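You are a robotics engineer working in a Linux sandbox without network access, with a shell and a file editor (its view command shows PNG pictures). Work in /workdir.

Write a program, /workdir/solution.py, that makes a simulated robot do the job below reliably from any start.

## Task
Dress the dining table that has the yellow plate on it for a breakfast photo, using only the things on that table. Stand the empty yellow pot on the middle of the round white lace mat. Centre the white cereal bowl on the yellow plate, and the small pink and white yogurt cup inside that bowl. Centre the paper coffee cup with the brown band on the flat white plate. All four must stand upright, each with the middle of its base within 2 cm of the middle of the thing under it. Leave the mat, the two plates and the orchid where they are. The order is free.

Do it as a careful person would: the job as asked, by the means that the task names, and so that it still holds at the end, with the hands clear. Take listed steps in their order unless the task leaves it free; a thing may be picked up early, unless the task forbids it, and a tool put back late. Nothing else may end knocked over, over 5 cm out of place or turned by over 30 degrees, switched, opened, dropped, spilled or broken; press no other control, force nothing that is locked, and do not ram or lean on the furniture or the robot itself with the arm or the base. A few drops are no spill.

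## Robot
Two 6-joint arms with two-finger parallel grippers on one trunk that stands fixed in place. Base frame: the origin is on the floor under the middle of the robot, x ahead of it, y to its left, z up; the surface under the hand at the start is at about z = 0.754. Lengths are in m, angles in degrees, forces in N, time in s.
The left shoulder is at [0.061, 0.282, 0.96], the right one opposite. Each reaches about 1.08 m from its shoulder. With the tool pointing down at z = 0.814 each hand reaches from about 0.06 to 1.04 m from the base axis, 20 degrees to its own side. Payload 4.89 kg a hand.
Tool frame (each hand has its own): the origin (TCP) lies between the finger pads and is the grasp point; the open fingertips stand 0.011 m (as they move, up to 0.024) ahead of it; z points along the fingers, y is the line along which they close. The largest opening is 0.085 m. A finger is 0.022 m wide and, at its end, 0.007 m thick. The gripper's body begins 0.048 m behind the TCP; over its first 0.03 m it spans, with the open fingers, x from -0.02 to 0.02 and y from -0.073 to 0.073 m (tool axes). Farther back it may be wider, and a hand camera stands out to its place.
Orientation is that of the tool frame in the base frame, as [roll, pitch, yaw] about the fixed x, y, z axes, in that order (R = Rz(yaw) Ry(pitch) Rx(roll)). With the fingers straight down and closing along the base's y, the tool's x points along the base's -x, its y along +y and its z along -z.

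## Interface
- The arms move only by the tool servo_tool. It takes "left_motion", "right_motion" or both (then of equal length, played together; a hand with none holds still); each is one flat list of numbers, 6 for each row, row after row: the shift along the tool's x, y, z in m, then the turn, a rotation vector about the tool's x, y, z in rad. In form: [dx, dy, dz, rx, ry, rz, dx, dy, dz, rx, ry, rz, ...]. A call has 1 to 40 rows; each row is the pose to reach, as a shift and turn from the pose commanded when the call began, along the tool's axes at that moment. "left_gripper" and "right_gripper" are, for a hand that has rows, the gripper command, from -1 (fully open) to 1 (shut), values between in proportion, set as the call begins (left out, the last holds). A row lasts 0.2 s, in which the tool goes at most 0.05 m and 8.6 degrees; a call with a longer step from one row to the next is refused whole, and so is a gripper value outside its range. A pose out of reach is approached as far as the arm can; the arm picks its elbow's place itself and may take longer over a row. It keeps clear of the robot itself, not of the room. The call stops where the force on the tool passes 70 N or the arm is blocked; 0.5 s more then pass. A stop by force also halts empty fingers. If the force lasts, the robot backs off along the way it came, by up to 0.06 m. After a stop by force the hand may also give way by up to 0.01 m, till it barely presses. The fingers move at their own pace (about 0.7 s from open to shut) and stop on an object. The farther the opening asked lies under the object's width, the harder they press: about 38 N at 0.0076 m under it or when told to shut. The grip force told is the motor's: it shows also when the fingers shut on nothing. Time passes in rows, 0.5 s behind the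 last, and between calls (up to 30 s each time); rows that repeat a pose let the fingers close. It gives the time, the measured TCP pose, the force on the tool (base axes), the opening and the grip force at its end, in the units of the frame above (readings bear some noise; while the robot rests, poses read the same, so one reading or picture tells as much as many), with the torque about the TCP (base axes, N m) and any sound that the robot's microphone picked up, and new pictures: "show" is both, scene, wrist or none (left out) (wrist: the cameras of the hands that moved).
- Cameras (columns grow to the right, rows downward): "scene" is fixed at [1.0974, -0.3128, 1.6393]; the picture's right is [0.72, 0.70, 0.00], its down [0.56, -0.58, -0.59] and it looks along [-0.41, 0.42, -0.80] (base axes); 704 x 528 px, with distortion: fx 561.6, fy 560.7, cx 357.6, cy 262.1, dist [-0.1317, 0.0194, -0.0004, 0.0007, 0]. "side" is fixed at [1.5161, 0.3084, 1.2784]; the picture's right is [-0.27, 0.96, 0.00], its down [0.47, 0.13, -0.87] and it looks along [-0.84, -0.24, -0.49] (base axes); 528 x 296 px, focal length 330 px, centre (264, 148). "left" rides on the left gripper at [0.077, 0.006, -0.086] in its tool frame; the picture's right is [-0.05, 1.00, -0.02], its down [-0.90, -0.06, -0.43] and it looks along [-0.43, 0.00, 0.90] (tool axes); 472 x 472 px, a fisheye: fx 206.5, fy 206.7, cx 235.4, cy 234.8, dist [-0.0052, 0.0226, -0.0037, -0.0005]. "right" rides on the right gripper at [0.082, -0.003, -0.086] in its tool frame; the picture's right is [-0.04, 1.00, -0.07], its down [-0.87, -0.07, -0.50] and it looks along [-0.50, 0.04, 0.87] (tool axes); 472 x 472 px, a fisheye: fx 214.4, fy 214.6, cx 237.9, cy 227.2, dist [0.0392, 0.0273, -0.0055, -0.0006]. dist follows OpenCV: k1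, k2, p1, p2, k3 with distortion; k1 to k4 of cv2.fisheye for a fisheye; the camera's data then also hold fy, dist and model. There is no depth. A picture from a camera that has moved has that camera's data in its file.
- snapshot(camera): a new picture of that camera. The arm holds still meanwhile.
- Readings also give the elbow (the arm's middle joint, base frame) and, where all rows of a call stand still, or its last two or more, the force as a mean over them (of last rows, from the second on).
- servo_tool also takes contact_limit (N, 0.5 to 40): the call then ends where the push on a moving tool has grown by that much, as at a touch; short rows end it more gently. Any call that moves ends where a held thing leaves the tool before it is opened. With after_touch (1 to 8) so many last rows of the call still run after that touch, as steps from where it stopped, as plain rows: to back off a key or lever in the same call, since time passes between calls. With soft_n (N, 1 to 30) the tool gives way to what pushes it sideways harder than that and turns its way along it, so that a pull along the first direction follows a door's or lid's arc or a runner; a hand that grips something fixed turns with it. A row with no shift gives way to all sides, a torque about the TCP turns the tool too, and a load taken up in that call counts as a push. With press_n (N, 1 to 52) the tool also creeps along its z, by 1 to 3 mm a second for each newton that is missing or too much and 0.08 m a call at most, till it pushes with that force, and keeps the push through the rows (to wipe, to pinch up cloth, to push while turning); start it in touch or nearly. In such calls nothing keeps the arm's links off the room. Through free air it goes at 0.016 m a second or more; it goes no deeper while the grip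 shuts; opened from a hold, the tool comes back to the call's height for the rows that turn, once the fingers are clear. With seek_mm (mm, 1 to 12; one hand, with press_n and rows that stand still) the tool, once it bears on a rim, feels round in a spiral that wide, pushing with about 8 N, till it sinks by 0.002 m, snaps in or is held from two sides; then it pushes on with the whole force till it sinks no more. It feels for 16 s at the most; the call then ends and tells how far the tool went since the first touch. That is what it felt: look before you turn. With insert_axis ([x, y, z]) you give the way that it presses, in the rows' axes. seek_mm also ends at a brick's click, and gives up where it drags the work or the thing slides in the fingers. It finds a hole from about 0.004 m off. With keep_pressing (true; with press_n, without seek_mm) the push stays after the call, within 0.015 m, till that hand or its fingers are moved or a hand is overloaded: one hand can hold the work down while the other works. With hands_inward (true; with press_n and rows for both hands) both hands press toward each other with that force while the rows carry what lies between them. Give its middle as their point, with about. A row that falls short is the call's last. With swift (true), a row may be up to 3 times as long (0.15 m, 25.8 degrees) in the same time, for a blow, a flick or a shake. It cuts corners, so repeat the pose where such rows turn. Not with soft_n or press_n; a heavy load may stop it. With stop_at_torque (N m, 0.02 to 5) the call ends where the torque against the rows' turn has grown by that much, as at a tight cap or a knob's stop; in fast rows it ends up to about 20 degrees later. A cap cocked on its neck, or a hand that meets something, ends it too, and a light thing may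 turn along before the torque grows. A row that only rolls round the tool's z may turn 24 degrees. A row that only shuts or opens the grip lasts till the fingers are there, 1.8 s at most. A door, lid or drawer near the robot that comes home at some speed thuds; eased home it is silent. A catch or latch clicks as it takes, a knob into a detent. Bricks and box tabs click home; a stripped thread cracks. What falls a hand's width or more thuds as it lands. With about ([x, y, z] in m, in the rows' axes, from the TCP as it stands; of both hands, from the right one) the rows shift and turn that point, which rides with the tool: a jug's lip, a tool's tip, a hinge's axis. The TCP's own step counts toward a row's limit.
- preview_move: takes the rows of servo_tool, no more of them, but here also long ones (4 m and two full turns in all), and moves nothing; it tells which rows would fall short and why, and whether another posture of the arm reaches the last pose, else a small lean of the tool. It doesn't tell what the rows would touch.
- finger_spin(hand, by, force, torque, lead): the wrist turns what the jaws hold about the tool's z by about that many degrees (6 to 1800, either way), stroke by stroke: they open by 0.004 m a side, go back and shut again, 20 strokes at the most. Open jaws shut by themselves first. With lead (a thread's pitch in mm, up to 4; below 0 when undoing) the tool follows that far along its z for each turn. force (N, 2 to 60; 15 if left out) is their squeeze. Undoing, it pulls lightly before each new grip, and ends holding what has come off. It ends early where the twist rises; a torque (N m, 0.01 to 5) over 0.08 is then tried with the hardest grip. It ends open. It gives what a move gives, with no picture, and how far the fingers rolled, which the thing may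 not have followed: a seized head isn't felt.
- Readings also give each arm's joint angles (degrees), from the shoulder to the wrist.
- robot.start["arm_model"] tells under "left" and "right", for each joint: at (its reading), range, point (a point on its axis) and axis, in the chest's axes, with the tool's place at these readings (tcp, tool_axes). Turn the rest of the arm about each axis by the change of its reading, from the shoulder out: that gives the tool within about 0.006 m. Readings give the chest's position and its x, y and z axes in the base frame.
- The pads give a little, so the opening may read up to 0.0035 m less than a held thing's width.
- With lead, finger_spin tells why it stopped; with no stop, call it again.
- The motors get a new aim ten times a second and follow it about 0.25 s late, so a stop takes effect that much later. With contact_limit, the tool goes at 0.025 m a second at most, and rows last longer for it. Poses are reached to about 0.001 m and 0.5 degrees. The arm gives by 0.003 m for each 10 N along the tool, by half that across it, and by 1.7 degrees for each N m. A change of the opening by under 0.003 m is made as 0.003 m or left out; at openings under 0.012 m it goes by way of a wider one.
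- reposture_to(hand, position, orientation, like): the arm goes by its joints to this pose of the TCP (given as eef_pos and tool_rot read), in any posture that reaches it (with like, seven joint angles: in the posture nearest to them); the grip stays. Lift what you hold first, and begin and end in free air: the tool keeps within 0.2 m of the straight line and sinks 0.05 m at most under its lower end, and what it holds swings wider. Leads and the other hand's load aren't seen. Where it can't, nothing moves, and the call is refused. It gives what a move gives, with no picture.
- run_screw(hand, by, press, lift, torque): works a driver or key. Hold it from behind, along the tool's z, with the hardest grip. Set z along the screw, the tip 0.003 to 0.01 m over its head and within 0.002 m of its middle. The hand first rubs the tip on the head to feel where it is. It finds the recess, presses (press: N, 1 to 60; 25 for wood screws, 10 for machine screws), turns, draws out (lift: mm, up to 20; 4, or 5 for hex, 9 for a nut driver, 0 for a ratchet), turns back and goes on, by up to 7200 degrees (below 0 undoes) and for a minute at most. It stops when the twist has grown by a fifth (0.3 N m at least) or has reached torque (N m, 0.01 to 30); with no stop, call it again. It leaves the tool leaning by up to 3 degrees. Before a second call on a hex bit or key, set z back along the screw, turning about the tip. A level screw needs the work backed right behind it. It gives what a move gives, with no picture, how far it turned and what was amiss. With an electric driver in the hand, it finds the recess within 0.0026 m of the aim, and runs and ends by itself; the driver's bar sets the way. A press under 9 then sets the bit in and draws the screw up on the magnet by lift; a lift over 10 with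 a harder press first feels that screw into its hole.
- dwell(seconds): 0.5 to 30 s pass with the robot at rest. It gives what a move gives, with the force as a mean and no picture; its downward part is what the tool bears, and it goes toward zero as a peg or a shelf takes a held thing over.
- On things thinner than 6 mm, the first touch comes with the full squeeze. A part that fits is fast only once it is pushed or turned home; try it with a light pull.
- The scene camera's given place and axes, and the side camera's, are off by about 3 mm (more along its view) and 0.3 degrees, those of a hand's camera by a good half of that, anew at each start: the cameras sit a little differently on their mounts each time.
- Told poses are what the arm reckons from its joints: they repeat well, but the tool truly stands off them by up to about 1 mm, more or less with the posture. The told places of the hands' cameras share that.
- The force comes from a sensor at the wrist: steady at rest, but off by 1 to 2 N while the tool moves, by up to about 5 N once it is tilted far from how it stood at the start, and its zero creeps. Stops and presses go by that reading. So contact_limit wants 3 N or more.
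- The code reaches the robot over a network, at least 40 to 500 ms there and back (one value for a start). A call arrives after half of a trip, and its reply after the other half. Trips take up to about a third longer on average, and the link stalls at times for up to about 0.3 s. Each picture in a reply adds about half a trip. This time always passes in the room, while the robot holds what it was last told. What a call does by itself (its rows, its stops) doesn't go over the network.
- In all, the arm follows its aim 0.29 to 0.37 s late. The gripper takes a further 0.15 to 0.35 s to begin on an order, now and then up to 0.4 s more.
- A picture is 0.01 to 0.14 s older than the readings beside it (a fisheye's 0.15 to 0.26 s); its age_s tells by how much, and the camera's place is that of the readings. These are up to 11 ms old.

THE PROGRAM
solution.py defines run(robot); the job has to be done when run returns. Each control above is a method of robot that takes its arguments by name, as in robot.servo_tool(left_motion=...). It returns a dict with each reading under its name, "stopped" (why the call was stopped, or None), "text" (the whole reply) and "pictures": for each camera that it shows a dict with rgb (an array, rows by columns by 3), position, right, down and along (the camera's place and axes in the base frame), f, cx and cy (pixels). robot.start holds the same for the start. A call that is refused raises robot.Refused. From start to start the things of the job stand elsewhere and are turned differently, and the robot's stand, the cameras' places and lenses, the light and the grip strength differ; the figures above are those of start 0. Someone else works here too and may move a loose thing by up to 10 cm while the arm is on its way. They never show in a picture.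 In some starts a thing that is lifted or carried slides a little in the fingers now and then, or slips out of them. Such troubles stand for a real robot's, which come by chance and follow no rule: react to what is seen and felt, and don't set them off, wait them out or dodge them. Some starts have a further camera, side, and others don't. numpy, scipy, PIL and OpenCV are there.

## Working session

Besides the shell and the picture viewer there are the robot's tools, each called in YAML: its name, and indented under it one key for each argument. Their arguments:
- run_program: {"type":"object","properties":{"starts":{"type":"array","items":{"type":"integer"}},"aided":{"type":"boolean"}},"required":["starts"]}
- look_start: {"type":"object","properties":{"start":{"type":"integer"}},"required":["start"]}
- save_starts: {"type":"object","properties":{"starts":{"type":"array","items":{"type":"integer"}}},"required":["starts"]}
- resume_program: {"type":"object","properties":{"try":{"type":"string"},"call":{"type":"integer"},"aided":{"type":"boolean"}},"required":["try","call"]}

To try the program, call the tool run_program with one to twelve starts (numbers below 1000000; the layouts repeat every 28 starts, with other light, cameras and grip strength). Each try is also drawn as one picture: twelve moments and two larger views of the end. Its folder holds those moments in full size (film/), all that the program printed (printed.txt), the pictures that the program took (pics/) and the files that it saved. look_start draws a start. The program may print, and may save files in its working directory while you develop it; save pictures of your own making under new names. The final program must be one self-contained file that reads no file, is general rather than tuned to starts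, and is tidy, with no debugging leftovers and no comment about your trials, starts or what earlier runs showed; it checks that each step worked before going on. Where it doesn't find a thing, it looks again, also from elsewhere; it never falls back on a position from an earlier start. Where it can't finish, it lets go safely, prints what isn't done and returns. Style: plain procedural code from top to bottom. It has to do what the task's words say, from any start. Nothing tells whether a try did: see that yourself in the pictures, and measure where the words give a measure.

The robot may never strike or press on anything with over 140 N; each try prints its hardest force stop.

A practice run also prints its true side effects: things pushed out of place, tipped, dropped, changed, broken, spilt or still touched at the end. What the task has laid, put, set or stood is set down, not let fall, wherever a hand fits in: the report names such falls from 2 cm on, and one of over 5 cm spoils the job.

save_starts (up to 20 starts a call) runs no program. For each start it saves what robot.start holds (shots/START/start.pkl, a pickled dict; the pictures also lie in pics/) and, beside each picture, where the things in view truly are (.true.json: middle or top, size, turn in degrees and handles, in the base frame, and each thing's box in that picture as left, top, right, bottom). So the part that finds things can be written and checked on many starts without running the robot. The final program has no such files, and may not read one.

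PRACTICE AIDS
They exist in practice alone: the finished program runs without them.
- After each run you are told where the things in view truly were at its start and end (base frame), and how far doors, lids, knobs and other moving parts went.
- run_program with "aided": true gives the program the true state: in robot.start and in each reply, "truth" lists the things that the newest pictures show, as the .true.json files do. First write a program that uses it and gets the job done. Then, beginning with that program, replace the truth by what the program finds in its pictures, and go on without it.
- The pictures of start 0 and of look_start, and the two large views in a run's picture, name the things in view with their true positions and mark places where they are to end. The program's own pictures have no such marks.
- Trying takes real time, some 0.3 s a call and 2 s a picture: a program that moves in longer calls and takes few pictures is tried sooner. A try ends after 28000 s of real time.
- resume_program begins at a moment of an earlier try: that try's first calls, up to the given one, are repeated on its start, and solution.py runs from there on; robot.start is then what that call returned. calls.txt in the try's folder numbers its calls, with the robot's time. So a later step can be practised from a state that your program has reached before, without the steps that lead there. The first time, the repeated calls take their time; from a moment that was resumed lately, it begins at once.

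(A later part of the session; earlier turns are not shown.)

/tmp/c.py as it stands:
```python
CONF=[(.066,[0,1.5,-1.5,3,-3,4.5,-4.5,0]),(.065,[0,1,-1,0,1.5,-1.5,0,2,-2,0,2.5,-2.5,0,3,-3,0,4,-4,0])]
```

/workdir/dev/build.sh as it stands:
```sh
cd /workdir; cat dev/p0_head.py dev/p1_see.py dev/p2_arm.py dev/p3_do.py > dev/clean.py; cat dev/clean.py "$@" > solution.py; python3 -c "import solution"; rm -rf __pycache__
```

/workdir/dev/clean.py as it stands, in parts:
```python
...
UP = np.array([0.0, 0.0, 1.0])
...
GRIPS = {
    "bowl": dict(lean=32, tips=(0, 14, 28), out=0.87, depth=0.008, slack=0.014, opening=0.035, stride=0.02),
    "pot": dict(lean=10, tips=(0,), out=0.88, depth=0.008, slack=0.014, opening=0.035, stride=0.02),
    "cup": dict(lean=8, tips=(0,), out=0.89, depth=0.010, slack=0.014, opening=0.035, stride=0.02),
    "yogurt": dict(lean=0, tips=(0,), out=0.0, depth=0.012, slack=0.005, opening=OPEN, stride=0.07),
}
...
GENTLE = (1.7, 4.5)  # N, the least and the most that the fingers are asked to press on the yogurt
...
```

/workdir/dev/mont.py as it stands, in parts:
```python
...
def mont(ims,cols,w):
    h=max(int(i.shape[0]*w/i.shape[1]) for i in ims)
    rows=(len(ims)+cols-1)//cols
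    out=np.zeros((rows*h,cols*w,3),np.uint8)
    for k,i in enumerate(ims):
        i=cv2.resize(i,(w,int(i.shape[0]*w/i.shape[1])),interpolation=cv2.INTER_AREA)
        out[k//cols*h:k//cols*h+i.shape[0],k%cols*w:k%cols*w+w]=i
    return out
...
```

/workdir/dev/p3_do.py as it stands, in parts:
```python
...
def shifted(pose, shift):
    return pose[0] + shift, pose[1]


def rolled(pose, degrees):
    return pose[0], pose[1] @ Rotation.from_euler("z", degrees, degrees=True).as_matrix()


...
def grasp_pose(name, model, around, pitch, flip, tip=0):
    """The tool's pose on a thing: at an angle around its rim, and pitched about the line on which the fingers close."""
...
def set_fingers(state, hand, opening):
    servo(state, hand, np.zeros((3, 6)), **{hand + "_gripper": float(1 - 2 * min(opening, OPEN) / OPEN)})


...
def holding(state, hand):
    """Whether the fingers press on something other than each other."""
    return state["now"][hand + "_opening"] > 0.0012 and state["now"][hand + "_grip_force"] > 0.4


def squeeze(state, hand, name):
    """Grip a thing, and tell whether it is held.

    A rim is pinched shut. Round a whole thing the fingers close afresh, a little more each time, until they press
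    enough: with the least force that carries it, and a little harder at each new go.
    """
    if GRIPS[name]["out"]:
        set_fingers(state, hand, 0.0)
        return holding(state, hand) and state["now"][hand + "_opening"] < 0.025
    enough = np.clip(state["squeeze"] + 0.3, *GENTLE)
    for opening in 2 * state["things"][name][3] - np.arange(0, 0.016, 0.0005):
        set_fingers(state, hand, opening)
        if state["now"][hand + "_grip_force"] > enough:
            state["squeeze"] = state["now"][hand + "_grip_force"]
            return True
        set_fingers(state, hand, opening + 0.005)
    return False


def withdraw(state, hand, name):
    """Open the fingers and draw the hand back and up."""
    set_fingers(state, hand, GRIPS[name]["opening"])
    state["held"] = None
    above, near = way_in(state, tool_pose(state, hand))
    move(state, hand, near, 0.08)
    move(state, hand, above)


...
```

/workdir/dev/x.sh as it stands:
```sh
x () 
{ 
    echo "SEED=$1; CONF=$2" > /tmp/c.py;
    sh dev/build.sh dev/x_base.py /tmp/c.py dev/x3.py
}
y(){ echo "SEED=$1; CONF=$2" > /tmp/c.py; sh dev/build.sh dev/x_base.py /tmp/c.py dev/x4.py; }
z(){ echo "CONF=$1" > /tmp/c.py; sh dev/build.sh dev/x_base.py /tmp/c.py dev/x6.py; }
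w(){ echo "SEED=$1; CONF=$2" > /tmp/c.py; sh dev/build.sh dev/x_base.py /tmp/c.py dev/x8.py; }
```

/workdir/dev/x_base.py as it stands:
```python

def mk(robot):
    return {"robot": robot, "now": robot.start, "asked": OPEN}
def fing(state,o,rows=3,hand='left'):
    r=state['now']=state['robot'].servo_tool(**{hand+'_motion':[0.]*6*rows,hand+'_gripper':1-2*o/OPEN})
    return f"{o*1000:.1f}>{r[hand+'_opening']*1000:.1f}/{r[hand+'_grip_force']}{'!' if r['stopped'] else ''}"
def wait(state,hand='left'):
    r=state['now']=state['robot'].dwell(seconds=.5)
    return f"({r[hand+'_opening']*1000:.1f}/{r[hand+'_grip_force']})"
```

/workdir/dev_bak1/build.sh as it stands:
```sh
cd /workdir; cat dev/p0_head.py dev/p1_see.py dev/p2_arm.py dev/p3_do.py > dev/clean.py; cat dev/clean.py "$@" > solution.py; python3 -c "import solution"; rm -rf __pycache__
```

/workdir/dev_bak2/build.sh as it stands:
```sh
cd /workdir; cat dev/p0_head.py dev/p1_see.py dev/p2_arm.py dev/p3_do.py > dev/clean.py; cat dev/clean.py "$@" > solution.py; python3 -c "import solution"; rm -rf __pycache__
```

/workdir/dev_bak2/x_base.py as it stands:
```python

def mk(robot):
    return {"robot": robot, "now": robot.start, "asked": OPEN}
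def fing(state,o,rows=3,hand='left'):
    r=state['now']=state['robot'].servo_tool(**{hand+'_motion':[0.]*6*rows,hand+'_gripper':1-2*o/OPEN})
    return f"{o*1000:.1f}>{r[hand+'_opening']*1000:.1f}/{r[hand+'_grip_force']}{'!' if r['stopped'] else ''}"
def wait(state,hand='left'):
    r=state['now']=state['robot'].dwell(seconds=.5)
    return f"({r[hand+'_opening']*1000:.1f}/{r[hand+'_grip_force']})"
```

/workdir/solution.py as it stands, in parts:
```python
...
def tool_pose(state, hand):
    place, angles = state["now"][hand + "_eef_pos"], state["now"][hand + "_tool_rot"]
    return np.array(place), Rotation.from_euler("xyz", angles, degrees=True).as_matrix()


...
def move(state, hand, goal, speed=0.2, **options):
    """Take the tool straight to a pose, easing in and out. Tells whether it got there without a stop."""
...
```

```bash
cd /workdir && tail -12 runs/029_start7/solution.py | cut -c1-220; cat > dev/x10.py <<'EOF'
def run(robot):
    s=mk(robot); p=tool_pose(s,'left')
    for o in (.068,.067): fing(s,o,1); fing(s,o+.005,1)
    for k in range(CONF['n']):
        fing(s,CONF['o'],1)
        r=s['now']=robot.finger_spin(hand='left',by=-6,force=CONF['f'],lead=-.1)
        if k==0: print(r['text'][:260].replace('\n',' | '))
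        print(r['left_opening'],r['left_grip_force'],np.round((tool_pose(s,'left')[0]-p[0])*1000),r['left_force'][2],r.get('heard'),end='; ')
        if r.get('heard'): return
        move(s,'left',p,.03); fing(s,.073,1)
EOF
echo "CONF=dict(n=12,o=.067,f=2.5)" > /tmp/c.py; sh dev/build.sh dev/x_base.py /tmp/c.py dev/x10.py
```

```text
    return f"{o*1000:.1f}>{r[hand+'_opening']*1000:.1f}/{r[hand+'_grip_force']}{'!' if r['stopped'] else ''}"
def wait(state,hand='left'):
    r=state['now']=state['robot'].dwell(seconds=.5)
    return f"({r[hand+'_opening']*1000:.1f}/{r[hand+'_grip_force']})"
def run(robot):
    s=mk(robot); p=tool_pose(s,'left')
    for k in range(6):
        r=s['now']=robot.finger_spin(hand='left',by=-6 ,force=6,lead=-1)
        if k==0: print(r['text'][-330:])
        print(r['clock'],r['left_opening'],r['left_grip_force'],r['left_eef_pos'],r['left_tool_rot'],r['left_force'],r['stopped'],'crack' in r['text'])
        if 'crack' in r['text']: break
        move(s,'left',p); fing(s,.085)
```

resume_program:
  try: "063_start188"
  call: 95
  aided: true

```text
start 188: the program ran to its end; ended at 261 s after 52 calls; force stops 0; side effects: none; picture: runs/067_start188/film.png
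truly, at the start (base frame, m): short crock middle [0.771, -0.266, 0.821], turned 179.0 degrees; plastic lace doily middle [0.94, -0.123, 0.763], turned 179.0 degrees; cereal bowl middle [1.043, 0.132, 0.787], turned 179.0 degrees; waffle plate middle [0.799, 0.149, 0.77], turned 179.0 degrees; yogurt cup middle [0.925, 0.304, 0.793], turned 179.0 degrees; paper coffee cup middle [0.57, -0.244, 0.817], turned 179.0 degrees; breakfast plate middle [0.648, -0.037, 0.77], turned 179.0 degrees
truly, at the end (base frame, m): short crock middle [0.771, -0.266, 0.821], turned 179.0 degrees; plastic lace doily middle [0.94, -0.123, 0.763], turned 179.0 degrees; cereal bowl middle [0.8, 0.149, 0.791], turned 175.0 degrees; waffle plate middle [0.799, 0.149, 0.77], turned 179.0 degrees; yogurt cup middle [0.929, 0.305, 0.793], turned -173.0 degrees; paper coffee cup middle [0.57, -0.244, 0.817], turned 179.0 degrees; breakfast plate middle [0.648, -0.037, 0.77], turned 179.0 degrees; dining chair middle [1.176, 0.389, 0.427], turned -42.0 degrees
clock: 124.3 | left_eef_pos: [0.9252, 0.3045, 0.8118] | left_tool_rot: [180.0, 9.7, -179.9] | left_force: [-0.1, -0.6, -0.8] | left_mean force: [-0.5, -0.27, 3.63] | left_wrist_torque: [0.1, 0.01, 0.03] | left_opening: 0.042 | left_grip_force: 69.5 | left_joint angles: [-1.3,
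0.042 69.5 [-0.  0.  0.] -0.8 None; 0.0444 0.0 [ 0. -1.  0.] 0.2 None; 0.0449 0.1 [-0.  0.  0.] -0.3 None; 0.0449 0.0 [-0.  0.  0.] -0.7 None; 0.0449 0.0 [0. 1. 0.] -0.5 None; 0.0444 0.3 [ 0.  0. -0.] -0.4 None; 0.0449 0.0 [-0. -1.  0.] -0.5 None; 0.0449 0.0 [0. 0. 0.] -0.5 None; 0.0449 0.0 [-0.  1.  0.] -0.5 None; 0.0449 0.0 [ 0. -0. -0.] -0.6 None; 0.0444 0.1 [-0.  0.  0.] -0.3 None; 0.0444 0.1 [ 0. -0. -0.] -0.8 None;
```

```bash
cd /workdir && python3 - <<'EOF'
p='dev/p3_do.py'; s=open(p).read()
a=s.index('def squeeze('); b=s.index('def withdraw(')
s=s[:a]+'''def squeeze(state, hand, name):
    """Grip a thing, and tell whether it is held.

    A rim is pinched shut. Round a whole thing the fingers close afresh, a millimetre more each time, until they press
    enough: with the least force that carries it, and a little harder at each new go. As the thing is not quite round,
    slight rolls of the wrist give finer steps once they touch it.
    """
    if GRIPS[name]["out"]:
        set_fingers(state, hand, 0.0)
        return holding(state, hand) and state["now"][hand + "_opening"] < 0.025
    pose, enough = tool_pose(state, hand), np.clip(state["squeeze"] + 0.3, *GENTLE)
    for opening in 2 * state["things"][name][3] - np.arange(0, 0.016, 0.001):
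        for roll in (0, 0.7, -0.7, 1.4, -1.4):
            move(state, hand, rolled(pose, roll))
            set_fingers(state, hand, opening)
            if state["now"][hand + "_grip_force"] > enough:
                state["squeeze"] = state["now"][hand + "_grip_force"]
                return True
            touched = holding(state, hand)
            set_fingers(state, hand, opening + 0.005)
            if not touched:
                break
    return False


'''+s[b:]
open(p,'w').write(s)
EOF
cat > dev/x11.py <<'EOF'
def yt(robot):
    r=robot.snapshot(camera='side'); t=[t for t in r['truth'] if 'yog' in t['name']][0]
    return np.r_[t['centre'][:2],t['foot_top_z'][0],.035,.062,0,0],t['yaw']
def run(robot):
    s=mk(robot); p=tool_pose(s,'left'); rng=np.random.default_rng(SEED); y=p[1][:,1]; log=[]
    class R:
        def servo_tool(self,**k):
            r=robot.servo_tool(**k); log.append((r['left_grip_force'],bool(r['stopped']),bool(r.get('heard')))); return r
    s['robot']=R(); a0=np.degrees(np.arctan2(y[1],y[0]))
    a0=min((a0,a0+180),key=lambda a:np.linalg.norm(grasp_pose('yogurt',np.r_[0,0,0,.035,.062,0,0],a,0,0)[1]-p[1]))
    c=CONF; out=[]
    for k in range(c['n']):
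        m,yaw=yt(robot); log.clear()
        a=yaw+rng.uniform(*c['az']); a=a0+(a-a0+18)%36-18
        pose=shifted(grasp_pose('yogurt',m,a,c['p'],0),rng.normal(0,.001,3))
        move(s,'left',pose,.1); s['things']={'yogurt':m*[1,1,1,c['first']/.07,1,1,1]}; s['squeeze']=0
        squeeze(s,'left','yogurt'); op=s['now']['left_opening']
        r=f"{round((a-yaw)%36)}:"+','.join(f"{f}{'!'*b}" for f,b,h in log if f>.4 or b)+f"@{op*1000:.1f}"
        bad=any(h for f,b,h in log)
        if not bad:
            move(s,'left',shifted(pose,UP*.01),.05); move(s,'left',shifted(pose,[-.03,.03,.01]),.1); robot.dwell(seconds=12); move(s,'left',shifted(pose,UP*.01),.1)
            r+=f"^{(yt(robot)[0][2]-m[2])*1000:.0f}/{s['now']['left_grip_force']}"
            move(s,'left',pose,.03)
        out.append(r); fing(s,.085,1)
        if bad or op<.0645: break
    print('CRACK' if bad else 'ok',k+1,*out)
EOF
cat >> dev/x.sh <<'EOF'
v(){ echo "SEED=$1; CONF=$2" > /tmp/c.py; sh dev/build.sh dev/x_base.py /tmp/c.py dev/x11.py; }
EOF
. dev/x.sh; v 1 "dict(n=25,az=(13,23),p=-10,first=.068)"; head -3 runs/052_start108/calls.txt; grep -n "snapshot" runs/052_start108/calls.txt | tail -4; wc -l runs/052_start108/calls.txt
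```

```text
1 8.7 s servo_tool
2 11.1 s servo_tool
3 15.2 s servo_tool
42:42 73.0 s snapshot
44:44 78.9 s snapshot
45:45 79.4 s snapshot
46:46 79.9 s snapshot
63 runs/052_start108/calls.txt
```

resume_program:
  try: "063_start188"
  call: 95
  aided: true

```text
start 188: the program ran to its end; ended at 534 s after 209 calls; force stops 0; side effects: left yogurt broken; the hand isn't clear of left yogurt; picture: runs/068_start188/film.png
truly, at the start (base frame, m): short crock middle [0.771, -0.266, 0.821], turned 179.0 degrees; plastic lace doily middle [0.94, -0.123, 0.763], turned 179.0 degrees; cereal bowl middle [1.043, 0.132, 0.787], turned 179.0 degrees; waffle plate middle [0.799, 0.149, 0.77], turned 179.0 degrees; yogurt cup middle [0.925, 0.304, 0.793], turned 179.0 degrees; paper coffee cup middle [0.57, -0.244, 0.817], turned 179.0 degrees; breakfast plate middle [0.648, -0.037, 0.77], turned 179.0 degrees
truly, at the end (base frame, m): short crock middle [0.771, -0.266, 0.821], turned 179.0 degrees; plastic lace doily middle [0.94, -0.123, 0.763], turned 179.0 degrees; cereal bowl middle [0.8, 0.149, 0.791], turned 175.0 degrees; waffle plate middle [0.799, 0.149, 0.77], turned 179.0 degrees; yogurt cup middle [0.921, 0.306, 0.793], turned -178.0 degrees; paper coffee cup middle [0.57, -0.244, 0.817], turned 179.0 degrees; breakfast plate middle [0.648, -0.037, 0.77], turned 179.0 degrees; dining chair middle [1.176, 0.389, 0.427], turned -42.0 degrees
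Something may have come to harm; the microphone heard: crack.
CRACK 7 18:1.1,1.5,0.9,1.4,4.8@64.9^9/4.0 16:1.4,0.9,1.4,4.6@64.9^10/4.0 18:1.3,0.7,1.3,4.6@64.9^10/3.9 16:1.9@66.0^10/1.5 14:0.8,1.2,7.5@65.1^10/7.3 21:1.7,0.8,1.1,2.5@65.1^9/2.4 23:1.4,0.0!,1.5,2.4@60.7
```

```bash
cd /workdir && python3 - <<'EOF'
import cv2,numpy as np
ims=[cv2.imread(f'runs/{r}_start188/film.png')[600:,740:1180] for r in ('064','067','068')]
cv2.imwrite('dev/v.png',np.hstack([cv2.resize(i[130:360,110:340],(480,480),interpolation=cv2.INTER_CUBIC) for i in ims]))
EOF
```

```text
(no output)
```

View /workdir/dev/v.png

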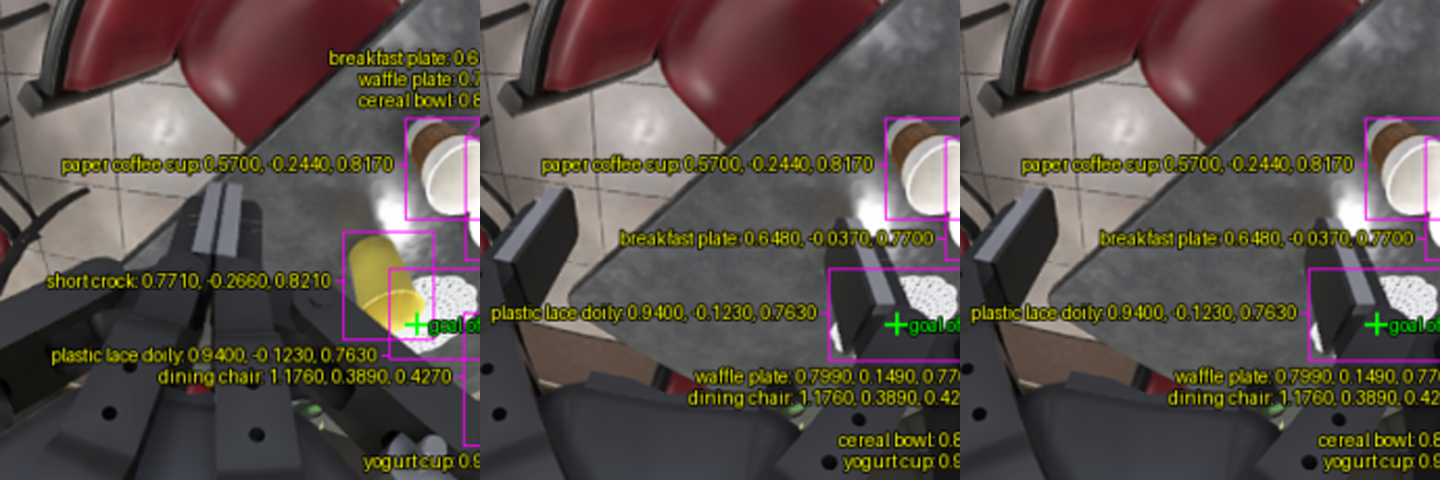

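```bash
cd /workdir && python3 - <<'EOF'
import cv2,numpy as np,glob
ims=[]
for r,k in (('067',0),('067',-1),('068',-1)):
    f=sorted(glob.glob(f'runs/{r}_start188/film/*'))[k]; i=cv2.imread(f); print(f,i.shape)
    h,w=i.shape[:2]; x,y=int(.715*w),int(.455*h); d=int(.07*w)
    ims.append(cv2.resize(i[y-d:y+d,x-d:x+d],(400,400),interpolation=cv2.INTER_CUBIC))
cv2.imwrite('dev/v.png',np.hstack(ims))
EOF
```

```text
runs/067_start188/film/00_114s.png (400, 640, 3)
runs/067_start188/film/11_261s.png (400, 640, 3)
runs/068_start188/film/11_534s.png (400, 640, 3)
```

View /workdir/dev/v.png

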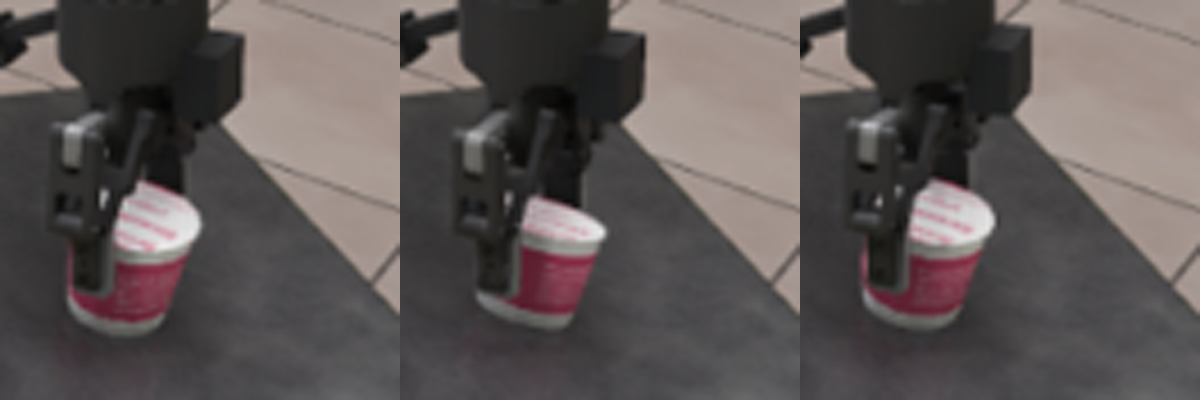

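```bash
cd /workdir && python3 - <<'EOF'
p='dev/p3_do.py'; s=open(p).read(); o=open('dev/final_063.py').read()
cut=lambda s:(s.index('def squeeze('),s.index('def withdraw('))
a,b=cut(s); c,d=cut(o); open(p,'w').write(s[:a]+o[c:d]+s[b:])
EOF
sh dev/build.sh; cmp solution.py dev/final_063.py && echo reverted; . dev/x.sh; v "1; GENTLE=(0.7,4.5)" "dict(n=25,az=(10,26),p=-10,first=.068)"
```

```text
reverted
```

resume_program:
  try: "063_start188"
  call: 95
  aided: true

```text
start 188: the program ran to its end; ended at 1114 s after 420 calls; force stops 0; side effects: the hand isn't clear of left yogurt; picture: runs/069_start188/film.png
truly, at the start (base frame, m): short crock middle [0.771, -0.266, 0.821], turned 179.0 degrees; plastic lace doily middle [0.94, -0.123, 0.763], turned 179.0 degrees; cereal bowl middle [1.043, 0.132, 0.787], turned 179.0 degrees; waffle plate middle [0.799, 0.149, 0.77], turned 179.0 degrees; yogurt cup middle [0.925, 0.304, 0.793], turned 179.0 degrees; paper coffee cup middle [0.57, -0.244, 0.817], turned 179.0 degrees; breakfast plate middle [0.648, -0.037, 0.77], turned 179.0 degrees
truly, at the end (base frame, m): short crock middle [0.771, -0.266, 0.821], turned 179.0 degrees; plastic lace doily middle [0.94, -0.123, 0.763], turned 179.0 degrees; cereal bowl middle [0.8, 0.149, 0.791], turned 175.0 degrees; waffle plate middle [0.799, 0.149, 0.77], turned 179.0 degrees; yogurt cup middle [0.958, 0.312, 0.793], turned 149.0 degrees; paper coffee cup middle [0.57, -0.244, 0.817], turned 179.0 degrees; breakfast plate middle [0.648, -0.037, 0.77], turned 179.0 degrees; dining chair middle [1.176, 0.389, 0.427], turned -42.0 degrees
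ok 25 18:1.2@65.6^10/0.7 15:0.6,2.4@66.0^9/2.1 19:0.5,1.9@65.1^9/2.3 15:1.4@66.4^10/0.7 12:0.6,2.2@66.9^10/1.8 22:0.6,2.6@66.0^10/2.4 25:1.4@67.5^11/0.4 13:1.9@66.9^9/1.3 22:1.3@66.9^11/1.4 18:1.6@65.6^10/0.6 24:0.7,0.8@67.5^0/0.5 18:1.2@65.6^2/1.6 23:1.5@66.9^11/1.4 23:2.4@66.9^10/2.0 24:0.6,2.6@66.9^10/1.9 10:1.4@67.5^11/0.6 15:1.2@66.9^0/1.1 25:1.4@67.5^10/0.6 17:1.4@65.6^11/1.2 25:0.9@67.5^9/0.7 14:0.9@66.4^0/0.0 11:0.9@67.5^10/0.4 15:0.6,2.5@66.0^10/2.0 10:1.0@67.5^11/1.1 20:1.4@65.6^10/1.4
```

resume_program:
  try: "052_start108"
  call: 45
  aided: true

```text
start 108: the program ran to its end; ended at 1073 s after 410 calls; force stops 0; side effects: the hand isn't clear of left yogurt; picture: runs/070_start108/film.png
truly, at the start (base frame, m): short crock middle [0.777, -0.21, 0.807], turned -176.0 degrees; plastic lace doily middle [0.934, -0.052, 0.749], turned -176.0 degrees; cereal bowl middle [1.014, 0.21, 0.773], turned -176.0 degrees; waffle plate middle [0.77, 0.207, 0.756], turned -176.0 degrees; yogurt cup middle [0.883, 0.372, 0.779], turned -176.0 degrees; paper coffee cup middle [0.575, -0.205, 0.802], turned -176.0 degrees; breakfast plate middle [0.635, 0.008, 0.756], turned -176.0 degrees
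truly, at the end (base frame, m): short crock middle [0.777, -0.21, 0.807], turned -176.0 degrees; plastic lace doily middle [0.934, -0.052, 0.749], turned -176.0 degrees; cereal bowl middle [0.772, 0.206, 0.777], turned -171.0 degrees; waffle plate middle [0.77, 0.207, 0.756], turned -176.0 degrees; yogurt cup middle [0.927, 0.37, 0.779], turned 111.0 degrees; paper coffee cup middle [0.575, -0.205, 0.802], turned -176.0 degrees; breakfast plate middle [0.635, 0.008, 0.756], turned -176.0 degrees; dining chair middle [1.125, 0.477, 0.413], turned -37.0 degrees
ok 25 18:0.5,2.5@65.4^8/2.3 15:0.6,1.9@66.5^10/1.2 19:1.7@65.4^9/2.1 15:1.6@66.5^0/0.5 12:1.2@67.3^0/0.5 22:0.7,2.1@66.9^10/1.7 25:1.5@67.6^0/0.0 13:0.5,2.6@66.9^9/1.7 22:1.6@66.9^0/0.0 18:1.7@65.7^-3/1.2 24:0.8@67.6^0/0.7 18:0.8@65.7^0/0.5 23:2.5@66.9^10/1.7 23:2.1@66.9^10/2.0 24:0.5,0.6,2.2@66.9^9/2.2 10:0.6,1.4@67.6^10/1.5 15:1.7@66.9^10/1.0 25:1.0@67.6^9/1.1 17:2.3@66.1^10/1.8 25:1.8@67.6^0/0.2 14:1.5@66.5^0/0.0 11:1.3@67.6^0/0.4 15:0.5,1.1@66.5^0/0.0 10:1.8@67.6^10/1.2 20:0.6,2.0@65.7^11/2.0
```

resume_program:
  try: "058_start152"
  call: 96
  aided: true

```text
start 152: the program ran to its end; ended at 1160 s after 414 calls; force stops 0; side effects: the hand isn't clear of left yogurt; picture: runs/071_start152/film.png
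truly, at the start (base frame, m): short crock middle [0.757, -0.311, 0.804], turned 179.0 degrees; plastic lace doily middle [0.928, -0.17, 0.749], turned 179.0 degrees; cereal bowl middle [1.034, 0.083, 0.774], turned 179.0 degrees; waffle plate middle [0.791, 0.104, 0.757], turned 179.0 degrees; yogurt cup middle [0.919, 0.257, 0.78], turned 179.0 degrees; paper coffee cup middle [0.556, -0.286, 0.803], turned 179.0 degrees; breakfast plate middle [0.637, -0.08, 0.757], turned 179.0 degrees
truly, at the end (base frame, m): short crock middle [0.757, -0.311, 0.804], turned 179.0 degrees; plastic lace doily middle [0.928, -0.17, 0.749], turned 179.0 degrees; cereal bowl middle [0.79, 0.102, 0.778], turned 174.0 degrees; waffle plate middle [0.791, 0.104, 0.757], turned 179.0 degrees; yogurt cup middle [0.947, 0.251, 0.78], turned 152.0 degrees; paper coffee cup middle [0.556, -0.286, 0.803], turned 179.0 degrees; breakfast plate middle [0.637, -0.08, 0.757], turned 179.0 degrees; dining chair middle [1.171, 0.338, 0.414], turned -42.0 degrees
ok 25 18:0.5,1.5@65.7^-1/1.0 15:0.7,2.0@66.7^9/1.7 19:1.3@66.0^0/1.0 15:1.3@66.3^9/1.3 12:1.1@67.6^9/1.1 22:1.2@67.3^0/1.5 25:0.6,2.1@67.9^10/1.3 13:0.5,1.0@67.6^8/1.3 22:0.8@67.3^0/0.9 18:0.9@66.0^0/0.8 24:1.8@67.6^9/1.2 18:1.2@66.0^0/1.3 23:1.1@67.3^10/1.1 23:1.6@67.3^0/0.4 24:1.6@67.3^10/0.8 10:1.6@67.9^10/1.2 15:1.8@66.3^10/1.4 25:0.7,2.0@67.9^9/1.3 17:1.4@66.3^10/1.2 25:1.0@67.9^9/0.9 14:0.6,1.5@66.7^10/1.6 11:0.5,1.7@67.6^10/1.8 15:0.8@67.6^0/1.8 10:0.6,2.0@67.9^8/1.3 20:0.7,1.6@66.3^10/0.7
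```

```bash
cd /workdir && sh dev/build.sh && cmp solution.py dev/final_063.py && md5sum solution.py
```

```text
1c3ea72523487957235302bd3ba417b6  solution.py
```

run_program:
  starts: [191,192,193,194,195,196,197,198,199,200,201,202]

```text
start 191: the program ran to its end; ended at 293 s after 316 calls; force stops 0; side effects: none; picture: runs/072_start191/film.png
truly, at the start (base frame, m): short crock middle [0.814, -0.244, 0.815], turned -176.0 degrees; plastic lace doily middle [0.972, -0.087, 0.755], turned -176.0 degrees; cereal bowl middle [1.053, 0.174, 0.779], turned -176.0 degrees; waffle plate middle [0.809, 0.172, 0.762], turned -176.0 degrees; yogurt cup middle [0.922, 0.337, 0.785], turned -176.0 degrees; paper coffee cup middle [0.612, -0.239, 0.808], turned -176.0 degrees; breakfast plate middle [0.673, -0.026, 0.762], turned -176.0 degrees
truly, at the end (base frame, m): short crock middle [0.971, -0.087, 0.816], turned -177.0 degrees; plastic lace doily middle [0.972, -0.087, 0.755], turned -176.0 degrees; cereal bowl middle [0.813, 0.17, 0.783], turned -177.0 degrees; waffle plate middle [0.809, 0.172, 0.762], turned -176.0 degrees; yogurt cup middle [0.814, 0.172, 0.793], turned -176.0 degrees; paper coffee cup middle [0.676, -0.025, 0.812], turned -172.0 degrees; breakfast plate middle [0.673, -0.026, 0.762], turned -176.0 degrees
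The table is dressed.

start 192: the program ran to its end; ended at 322 s after 313 calls; force stops 0; side effects: none; picture: runs/072_start192/film.png
truly, at the start (base frame, m): short crock middle [0.777, -0.209, 0.807], turned -176.0 degrees; plastic lace doily middle [0.934, -0.052, 0.749], turned -176.0 degrees; cereal bowl middle [1.014, 0.21, 0.773], turned -176.0 degrees; waffle plate middle [0.77, 0.207, 0.756], turned -176.0 degrees; yogurt cup middle [0.883, 0.372, 0.779], turned -176.0 degrees; paper coffee cup middle [0.575, -0.205, 0.802], turned -176.0 degrees; breakfast plate middle [0.635, 0.008, 0.756], turned -176.0 degrees
truly, at the end (base frame, m): short crock middle [0.934, -0.051, 0.808], turned -177.0 degrees; plastic lace doily middle [0.934, -0.052, 0.749], turned -176.0 degrees; cereal bowl middle [0.772, 0.208, 0.777], turned -170.0 degrees; waffle plate middle [0.77, 0.207, 0.756], turned -176.0 degrees; yogurt cup middle [0.771, 0.209, 0.787], turned -177.0 degrees; paper coffee cup middle [0.635, 0.009, 0.806], turned -174.0 degrees; breakfast plate middle [0.635, 0.008, 0.756], turned -176.0 degrees
The table is dressed.

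start 193: the program ran to its end; ended at 810 s after 519 calls; force stops 0; side effects: left yogurt tipped; left yogurt was dropped, not set down; yogurt cup was let fall 7 cm into its place; picture: runs/072_start193/film.png
truly, at the start (base frame, m): short crock middle [0.826, -0.208, 0.818], turned -173.0 degrees; plastic lace doily middle [0.975, -0.044, 0.761], turned -173.0 degrees; cereal bowl middle [1.044, 0.222, 0.785], turned -173.0 degrees; waffle plate middle [0.8, 0.208, 0.768], turned -173.0 degrees; yogurt cup middle [0.905, 0.378, 0.791], turned -173.0 degrees; paper coffee cup middle [0.623, -0.212, 0.815], turned -173.0 degrees; breakfast plate middle [0.674, 0.003, 0.768], turned -173.0 degrees
truly, at the end (base frame, m): short crock middle [0.976, -0.044, 0.819], turned -176.0 degrees; plastic lace doily middle [0.975, -0.043, 0.761], turned -173.0 degrees; cereal bowl middle [0.8, 0.208, 0.789], turned -177.0 degrees; waffle plate middle [0.799, 0.207, 0.768], turned -174.0 degrees; yogurt cup middle [0.763, 0.365, 0.789], turned -11.0 degrees; paper coffee cup middle [0.676, 0.004, 0.819], turned -172.0 degrees; breakfast plate middle [0.674, 0.003, 0.768], turned -173.0 degrees
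The yogurt slipped out of the fingers.
Not done: the yogurt is not seen to stand upright on the middle of the bowl.

start 194: the program ran to its end; ended at 306 s after 319 calls; force stops 0; side effects: none; picture: runs/072_start194/film.png
truly, at the start (base frame, m): short crock middle [0.795, -0.256, 0.821], turned 179.0 degrees; plastic lace doily middle [0.965, -0.113, 0.763], turned 179.0 degrees; cereal bowl middle [1.067, 0.141, 0.787], turned 179.0 degrees; waffle plate middle [0.824, 0.159, 0.77], turned 179.0 degrees; yogurt cup middle [0.95, 0.314, 0.793], turned 179.0 degrees; paper coffee cup middle [0.594, -0.234, 0.817], turned 179.0 degrees; breakfast plate middle [0.672, -0.027, 0.77], turned 179.0 degrees
truly, at the end (base frame, m): short crock middle [0.966, -0.114, 0.822], turned -178.0 degrees; plastic lace doily middle [0.965, -0.113, 0.763], turned 179.0 degrees; cereal bowl middle [0.824, 0.157, 0.791], turned -179.0 degrees; waffle plate middle [0.824, 0.159, 0.77], turned 179.0 degrees; yogurt cup middle [0.827, 0.157, 0.801], turned -180.0 degrees; paper coffee cup middle [0.673, -0.027, 0.821], turned 178.0 degrees; breakfast plate middle [0.672, -0.027, 0.77], turned 179.0 degrees
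The table is dressed.

start 195: the program ran to its end; ended at 338 s after 368 calls; force stops 0; side effects: none; picture: runs/072_start195/film.png
truly, at the start (base frame, m): short crock middle [0.782, -0.264, 0.816], turned 179.0 degrees; plastic lace doily middle [0.951, -0.12, 0.763], turned 179.0 degrees; cereal bowl middle [1.053, 0.134, 0.787], turned 179.0 degrees; waffle plate middle [0.81, 0.152, 0.77], turned 179.0 degrees; yogurt cup middle [0.936, 0.307, 0.793], turned 179.0 degrees; paper coffee cup middle [0.581, -0.242, 0.816], turned 179.0 degrees; breakfast plate middle [0.659, -0.035, 0.77], turned 179.0 degrees
truly, at the end (base frame, m): short crock middle [0.952, -0.119, 0.817], turned 179.0 degrees; plastic lace doily middle [0.951, -0.12, 0.763], turned 179.0 degrees; cereal bowl middle [0.811, 0.151, 0.791], turned 179.0 degrees; waffle plate middle [0.81, 0.152, 0.77], turned 179.0 degrees; yogurt cup middle [0.815, 0.154, 0.801], turned -179.0 degrees; paper coffee cup middle [0.659, -0.035, 0.82], turned -178.0 degrees; breakfast plate middle [0.659, -0.035, 0.77], turned 179.0 degrees
The table is dressed.

start 196: the program ran to its end; ended at 288 s after 309 calls; force stops 0; side effects: none; picture: runs/072_start196/film.png
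truly, at the start (base frame, m): short crock middle [0.794, -0.213, 0.815], turned -175.0 degrees; plastic lace doily middle [0.949, -0.054, 0.755], turned -175.0 degrees; cereal bowl middle [1.027, 0.209, 0.779], turned -175.0 degrees; waffle plate middle [0.783, 0.203, 0.762], turned -175.0 degrees; yogurt cup middle [0.895, 0.37, 0.785], turned -175.0 degrees; paper coffee cup middle [0.591, -0.21, 0.808], turned -175.0 degrees; breakfast plate middle [0.65, 0.004, 0.762], turned -175.0 degrees
truly, at the end (base frame, m): short crock middle [0.95, -0.053, 0.816], turned -174.0 degrees; plastic lace doily middle [0.949, -0.054, 0.755], turned -175.0 degrees; cereal bowl middle [0.802, 0.214, 0.783], turned -171.0 degrees; waffle plate middle [0.801, 0.215, 0.762], turned -176.0 degrees; yogurt cup middle [0.803, 0.216, 0.793], turned -176.0 degrees; paper coffee cup middle [0.647, 0.0, 0.812], turned -174.0 degrees; breakfast plate middle [0.65, 0.004, 0.762], turned -175.0 degrees
The table is dressed.

start 197: the program ran to its end; ended at 289 s after 307 calls; force stops 0; side effects: none; picture: runs/072_start197/film.png
truly, at the start (base frame, m): short crock middle [0.787, -0.313, 0.817], turned -180.0 degrees; plastic lace doily middle [0.954, -0.167, 0.758], turned -180.0 degrees; cereal bowl middle [1.051, 0.09, 0.783], turned -180.0 degrees; waffle plate middle [0.807, 0.103, 0.766], turned -180.0 degrees; yogurt cup middle [0.93, 0.26, 0.789], turned -180.0 degrees; paper coffee cup middle [0.585, -0.295, 0.812], turned -180.0 degrees; breakfast plate middle [0.659, -0.087, 0.766], turned -180.0 degrees
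truly, at the end (base frame, m): short crock middle [0.955, -0.165, 0.818], turned -173.0 degrees; plastic lace doily middle [0.954, -0.167, 0.758], turned -180.0 degrees; cereal bowl middle [0.806, 0.102, 0.786], turned 179.0 degrees; waffle plate middle [0.807, 0.102, 0.766], turned -180.0 degrees; yogurt cup middle [0.807, 0.103, 0.797], turned -180.0 degrees; paper coffee cup middle [0.66, -0.085, 0.816], turned -178.0 degrees; breakfast plate middle [0.659, -0.087, 0.766], turned -180.0 degrees
The table is dressed.

start 198: the program ran to its end; ended at 280 s after 319 calls; force stops 0; side effects: none; picture: runs/072_start198/film.png
truly, at the start (base frame, m): short crock middle [0.807, -0.26, 0.807], turned -177.0 degrees; plastic lace doily middle [0.969, -0.107, 0.753], turned -177.0 degrees; cereal bowl middle [1.057, 0.152, 0.778], turned -177.0 degrees; waffle plate middle [0.813, 0.156, 0.761], turned -177.0 degrees; yogurt cup middle [0.93, 0.318, 0.784], turned -177.0 degrees; paper coffee cup middle [0.605, -0.249, 0.807], turned -177.0 degrees; breakfast plate middle [0.672, -0.038, 0.761], turned -177.0 degrees
truly, at the end (base frame, m): short crock middle [0.97, -0.107, 0.808], turned -175.0 degrees; plastic lace doily middle [0.969, -0.107, 0.753], turned -177.0 degrees; cereal bowl middle [0.813, 0.155, 0.782], turned -178.0 degrees; waffle plate middle [0.813, 0.156, 0.761], turned -177.0 degrees; yogurt cup middle [0.811, 0.154, 0.792], turned -180.0 degrees; paper coffee cup middle [0.673, -0.038, 0.811], turned 180.0 degrees; breakfast plate middle [0.672, -0.038, 0.761], turned -177.0 degrees
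The table is dressed.

start 199: the program ran to its end; ended at 308 s after 317 calls; force stops 0; side effects: none; picture: runs/072_start199/film.png
truly, at the start (base frame, m): short crock middle [0.769, -0.282, 0.816], turned -180.0 degrees; plastic lace doily middle [0.937, -0.136, 0.76], turned -180.0 degrees; cereal bowl middle [1.035, 0.119, 0.785], turned -180.0 degrees; waffle plate middle [0.792, 0.134, 0.768], turned -180.0 degrees; yogurt cup middle [0.916, 0.291, 0.791], turned -180.0 degrees; paper coffee cup middle [0.567, -0.263, 0.814], turned -180.0 degrees; breakfast plate middle [0.643, -0.054, 0.768], turned -180.0 degrees
truly, at the end (base frame, m): short crock middle [0.94, -0.133, 0.817], turned -175.0 degrees; plastic lace doily middle [0.938, -0.136, 0.76], turned -180.0 degrees; cereal bowl middle [0.791, 0.131, 0.789], turned -179.0 degrees; waffle plate middle [0.792, 0.134, 0.768], turned -180.0 degrees; yogurt cup middle [0.791, 0.132, 0.799], turned -180.0 degrees; paper coffee cup middle [0.643, -0.053, 0.818], turned -176.0 degrees; breakfast plate middle [0.643, -0.055, 0.768], turned -180.0 degrees
The table is dressed.

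start 200: the program ran to its end; ended at 399 s after 318 calls; force stops 0; side effects: none; picture: runs/072_start200/film.png
truly, at the start (base frame, m): short crock middle [0.776, 0.331, 0.818], turned -138.0 degrees; plastic lace doily middle [0.804, 0.551, 0.763], turned -138.0 degrees; cereal bowl middle [0.707, 0.808, 0.787], turned -138.0 degrees; waffle plate middle [0.516, 0.656, 0.771], turned -138.0 degrees; yogurt cup middle [0.504, 0.855, 0.794], turned -138.0 degrees; paper coffee cup middle [0.614, 0.211, 0.817], turned -138.0 degrees; breakfast plate middle [0.531, 0.416, 0.771], turned -138.0 degrees
truly, at the end (base frame, m): short crock middle [0.803, 0.553, 0.819], turned -131.0 degrees; plastic lace doily middle [0.804, 0.552, 0.763], turned -138.0 degrees; cereal bowl middle [0.516, 0.656, 0.791], turned -142.0 degrees; waffle plate middle [0.516, 0.656, 0.771], turned -138.0 degrees; yogurt cup middle [0.516, 0.655, 0.801], turned -136.0 degrees; paper coffee cup middle [0.532, 0.417, 0.821], turned -139.0 degrees; breakfast plate middle [0.531, 0.416, 0.771], turned -138.0 degrees
The table is dressed.

start 201: the program ran to its end; ended at 290 s after 319 calls; force stops 0; side effects: none; picture: runs/072_start201/film.png
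truly, at the start (base frame, m): short crock middle [0.763, 0.275, 0.808], turned -137.0 degrees; plastic lace doily middle [0.788, 0.496, 0.748], turned -137.0 degrees; cereal bowl middle [0.688, 0.751, 0.772], turned -137.0 degrees; waffle plate middle [0.499, 0.597, 0.756], turned -137.0 degrees; yogurt cup middle [0.484, 0.796, 0.779], turned -137.0 degrees; paper coffee cup middle [0.602, 0.153, 0.802], turned -137.0 degrees; breakfast plate middle [0.517, 0.357, 0.756], turned -137.0 degrees
truly, at the end (base frame, m): short crock middle [0.789, 0.495, 0.809], turned -131.0 degrees; plastic lace doily middle [0.788, 0.496, 0.748], turned -137.0 degrees; cereal bowl middle [0.499, 0.597, 0.776], turned -136.0 degrees; waffle plate middle [0.499, 0.597, 0.756], turned -137.0 degrees; yogurt cup middle [0.497, 0.6, 0.786], turned -136.0 degrees; paper coffee cup middle [0.518, 0.356, 0.806], turned -141.0 degrees; breakfast plate middle [0.516, 0.357, 0.756], turned -137.0 degrees
The table is dressed.

start 202: the program ran to its end; ended at 286 s after 314 calls; force stops 0; side effects: none; picture: runs/072_start202/film.png
truly, at the start (base frame, m): short crock middle [0.753, -0.257, 0.816], turned -177.0 degrees; plastic lace doily middle [0.914, -0.104, 0.762], turned -177.0 degrees; cereal bowl middle [1.002, 0.155, 0.787], turned -177.0 degrees; waffle plate middle [0.758, 0.159, 0.77], turned -177.0 degrees; yogurt cup middle [0.875, 0.321, 0.793], turned -177.0 degrees; paper coffee cup middle [0.551, -0.247, 0.816], turned -177.0 degrees; breakfast plate middle [0.617, -0.036, 0.77], turned -177.0 degrees
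truly, at the end (base frame, m): short crock middle [0.916, -0.103, 0.817], turned -175.0 degrees; plastic lace doily middle [0.914, -0.104, 0.762], turned -177.0 degrees; cereal bowl middle [0.757, 0.158, 0.79], turned 178.0 degrees; waffle plate middle [0.758, 0.159, 0.77], turned -177.0 degrees; yogurt cup middle [0.758, 0.155, 0.8], turned -178.0 degrees; paper coffee cup middle [0.617, -0.035, 0.82], turned -174.0 degrees; breakfast plate middle [0.617, -0.036, 0.77], turned -177.0 degrees
The table is dressed.
```

```bash
cd /workdir && sh dev/build.sh dev/p9_debug.py
```

```text
(no output)
```

run_program:
  starts: [193,196]
  aided: true

```text
start 193: the program ran to its end; ended at 304 s after 309 calls; force stops 0; side effects: none; picture: runs/073_start193/film.png
truly, at the start (base frame, m): short crock middle [0.826, -0.208, 0.818], turned -173.0 degrees; plastic lace doily middle [0.975, -0.044, 0.761], turned -173.0 degrees; cereal bowl middle [1.044, 0.222, 0.785], turned -173.0 degrees; waffle plate middle [0.8, 0.208, 0.768], turned -173.0 degrees; yogurt cup middle [0.905, 0.378, 0.791], turned -173.0 degrees; paper coffee cup middle [0.623, -0.212, 0.815], turned -173.0 degrees; breakfast plate middle [0.674, 0.003, 0.768], turned -173.0 degrees
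truly, at the end (base frame, m): short crock middle [0.977, -0.044, 0.819], turned -172.0 degrees; plastic lace doily middle [0.975, -0.043, 0.761], turned -173.0 degrees; cereal bowl middle [0.8, 0.208, 0.789], turned -179.0 degrees; waffle plate middle [0.8, 0.208, 0.768], turned -173.0 degrees; yogurt cup middle [0.8, 0.209, 0.799], turned -175.0 degrees; paper coffee cup middle [0.674, 0.003, 0.819], turned -170.0 degrees; breakfast plate middle [0.674, 0.003, 0.768], turned -173.0 degrees
The table is dressed.
bowl | sq True 0.0044 25.2 | yogurt | sq True 0.0675 1.8 | pot | cup | cpu 31

start 196: the program ran to its end; ended at 283 s after 316 calls; force stops 0; side effects: none; picture: runs/073_start196/film.png
truly, at the start (base frame, m): short crock middle [0.794, -0.213, 0.815], turned -175.0 degrees; plastic lace doily middle [0.949, -0.054, 0.755], turned -175.0 degrees; cereal bowl middle [1.027, 0.209, 0.779], turned -175.0 degrees; waffle plate middle [0.783, 0.203, 0.762], turned -175.0 degrees; yogurt cup middle [0.895, 0.37, 0.785], turned -175.0 degrees; paper coffee cup middle [0.591, -0.21, 0.808], turned -175.0 degrees; breakfast plate middle [0.65, 0.004, 0.762], turned -175.0 degrees
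truly, at the end (base frame, m): short crock middle [0.951, -0.054, 0.816], turned -174.0 degrees; plastic lace doily middle [0.949, -0.053, 0.755], turned -175.0 degrees; cereal bowl middle [0.784, 0.205, 0.783], turned 178.0 degrees; waffle plate middle [0.784, 0.203, 0.762], turned -175.0 degrees; yogurt cup middle [0.784, 0.205, 0.793], turned -176.0 degrees; paper coffee cup middle [0.651, 0.004, 0.812], turned -174.0 degrees; breakfast plate middle [0.65, 0.003, 0.762], turned -175.0 degrees
The table is dressed.
bowl | sq True 0.0032 88.5 | yogurt | sq True 0.0669 1.8 | pot | look 29 off cup:0.65(6,6,-1) | cup | cpu 33
```

```bash
cd /workdir && for s in 193 196; do awk '{if($4!=p){if(p)printf "%s x%d @%d; ",p,n,s; n=0; s=$1} p=$4; n++}' runs/072_start$s/calls.txt | tr ';' '\n' | grep -v "x[1-6] " | tr '\n' ' '; echo; done; sed -n 112,150p runs/072_start193/calls.txt | awk '{printf "%s:%s:%s ", $1,$2,substr($4,1,2)}'; python3 - <<'EOF'
import cv2,numpy as np,glob,sys
sys.path.insert(0,'dev'); from mont import mont
fs=[f for f in sorted(glob.glob('runs/072_start193/pics/*_left.png')) if 90<int(f.split('/')[-1][:3])<145]
ims=[];sd=[]
for f in fs[:7]:
    k=int(f.split('/')[-1][:3]); i=cv2.resize(cv2.imread(f)[150:410,105:365],(220,220)); cv2.putText(i,str(k),(3,16),0,.6,(0,255,255),2); ims.append(i)
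    j=cv2.imread(f'runs/072_start193/pics/{k-1:03d}_side.png'); sd.append(cv2.resize(j[50:230,180:360],(220,220)))
cv2.imwrite('dev/v.png',np.vstack([np.hstack(ims),np.hstack(sd)]))
EOF
```

```text
 servo_tool x16 @100   
 servo_tool x18 @93   
112:121.0:se 113:122.8:se 114:124.7:se 115:126.2:se 116:126.4:sn 117:126.6:sn 118:126.9:sn 119:128.6:se 120:130.8:se 121:130.9:sn 122:131.2:sn 123:131.4:sn 124:133.5:se 125:135.7:se 126:135.9:sn 127:136.1:sn 128:136.4:sn 129:137.3:sn 130:137.8:sn 131:138.1:sn 132:140.6:se 133:143.0:se 134:144.6:se 135:144.7:sn 136:145.0:sn 137:145.2:sn 138:148.5:se 139:148.7:sn 140:148.9:sn 141:149.1:sn 142:153.1:se 143:153.3:sn 144:153.5:sn 145:153.8:sn 146:161.0:se 147:164.1:se 148:167.3:se 149:167.4:sn 150:167.7:sn 
```

View /workdir/dev/v.png

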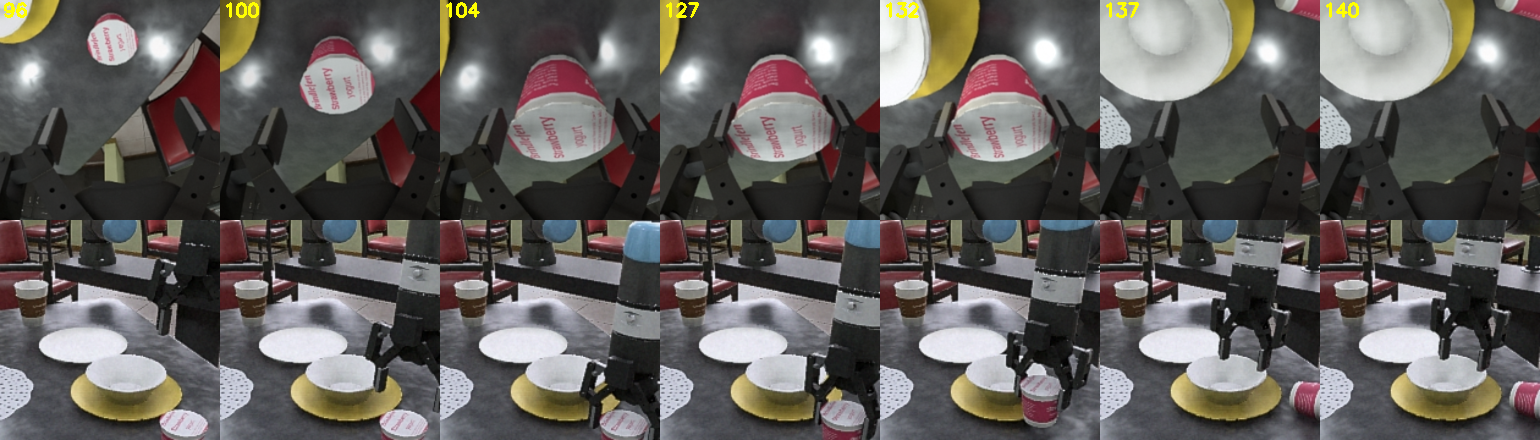

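```bash
cd /workdir && cat > /tmp/c.py <<'EOF'
def run(robot):
    r=robot.start; print(r['left_opening'],r['left_grip_force'],r['left_eef_pos'],r['left_tool_rot'],r['stopped'])
    for k in range(8):
        t=[t for t in robot.snapshot(camera='side')['truth'] if 'yog' in t['name']][0]; r=robot.dwell(seconds=.5+k)
        print(r['clock'],t['centre'],t['yaw'],t['tilt'],r['left_opening'],r['left_grip_force'])
EOF
sh dev/build.sh /tmp/c.py; python3 - <<'EOF'
import cv2,numpy as np,glob,sys
sys.path.insert(0,'dev'); from mont import mont
fs=[f for f in sorted(glob.glob('runs/072_start196/pics/*_side.png')) if 20<int(f.split('/')[-1][:3])<80]
ims=[]
for f in fs[:12]:
    i=cv2.resize(cv2.imread(f)[90:280,140:360],(260,260)); cv2.putText(i,f.split('/')[-1][:3],(3,16),0,.6,(0,255,255),2); ims.append(i)
cv2.imwrite('dev/v.png',mont(ims,6,260))
EOF
```

```text
(no output)
```

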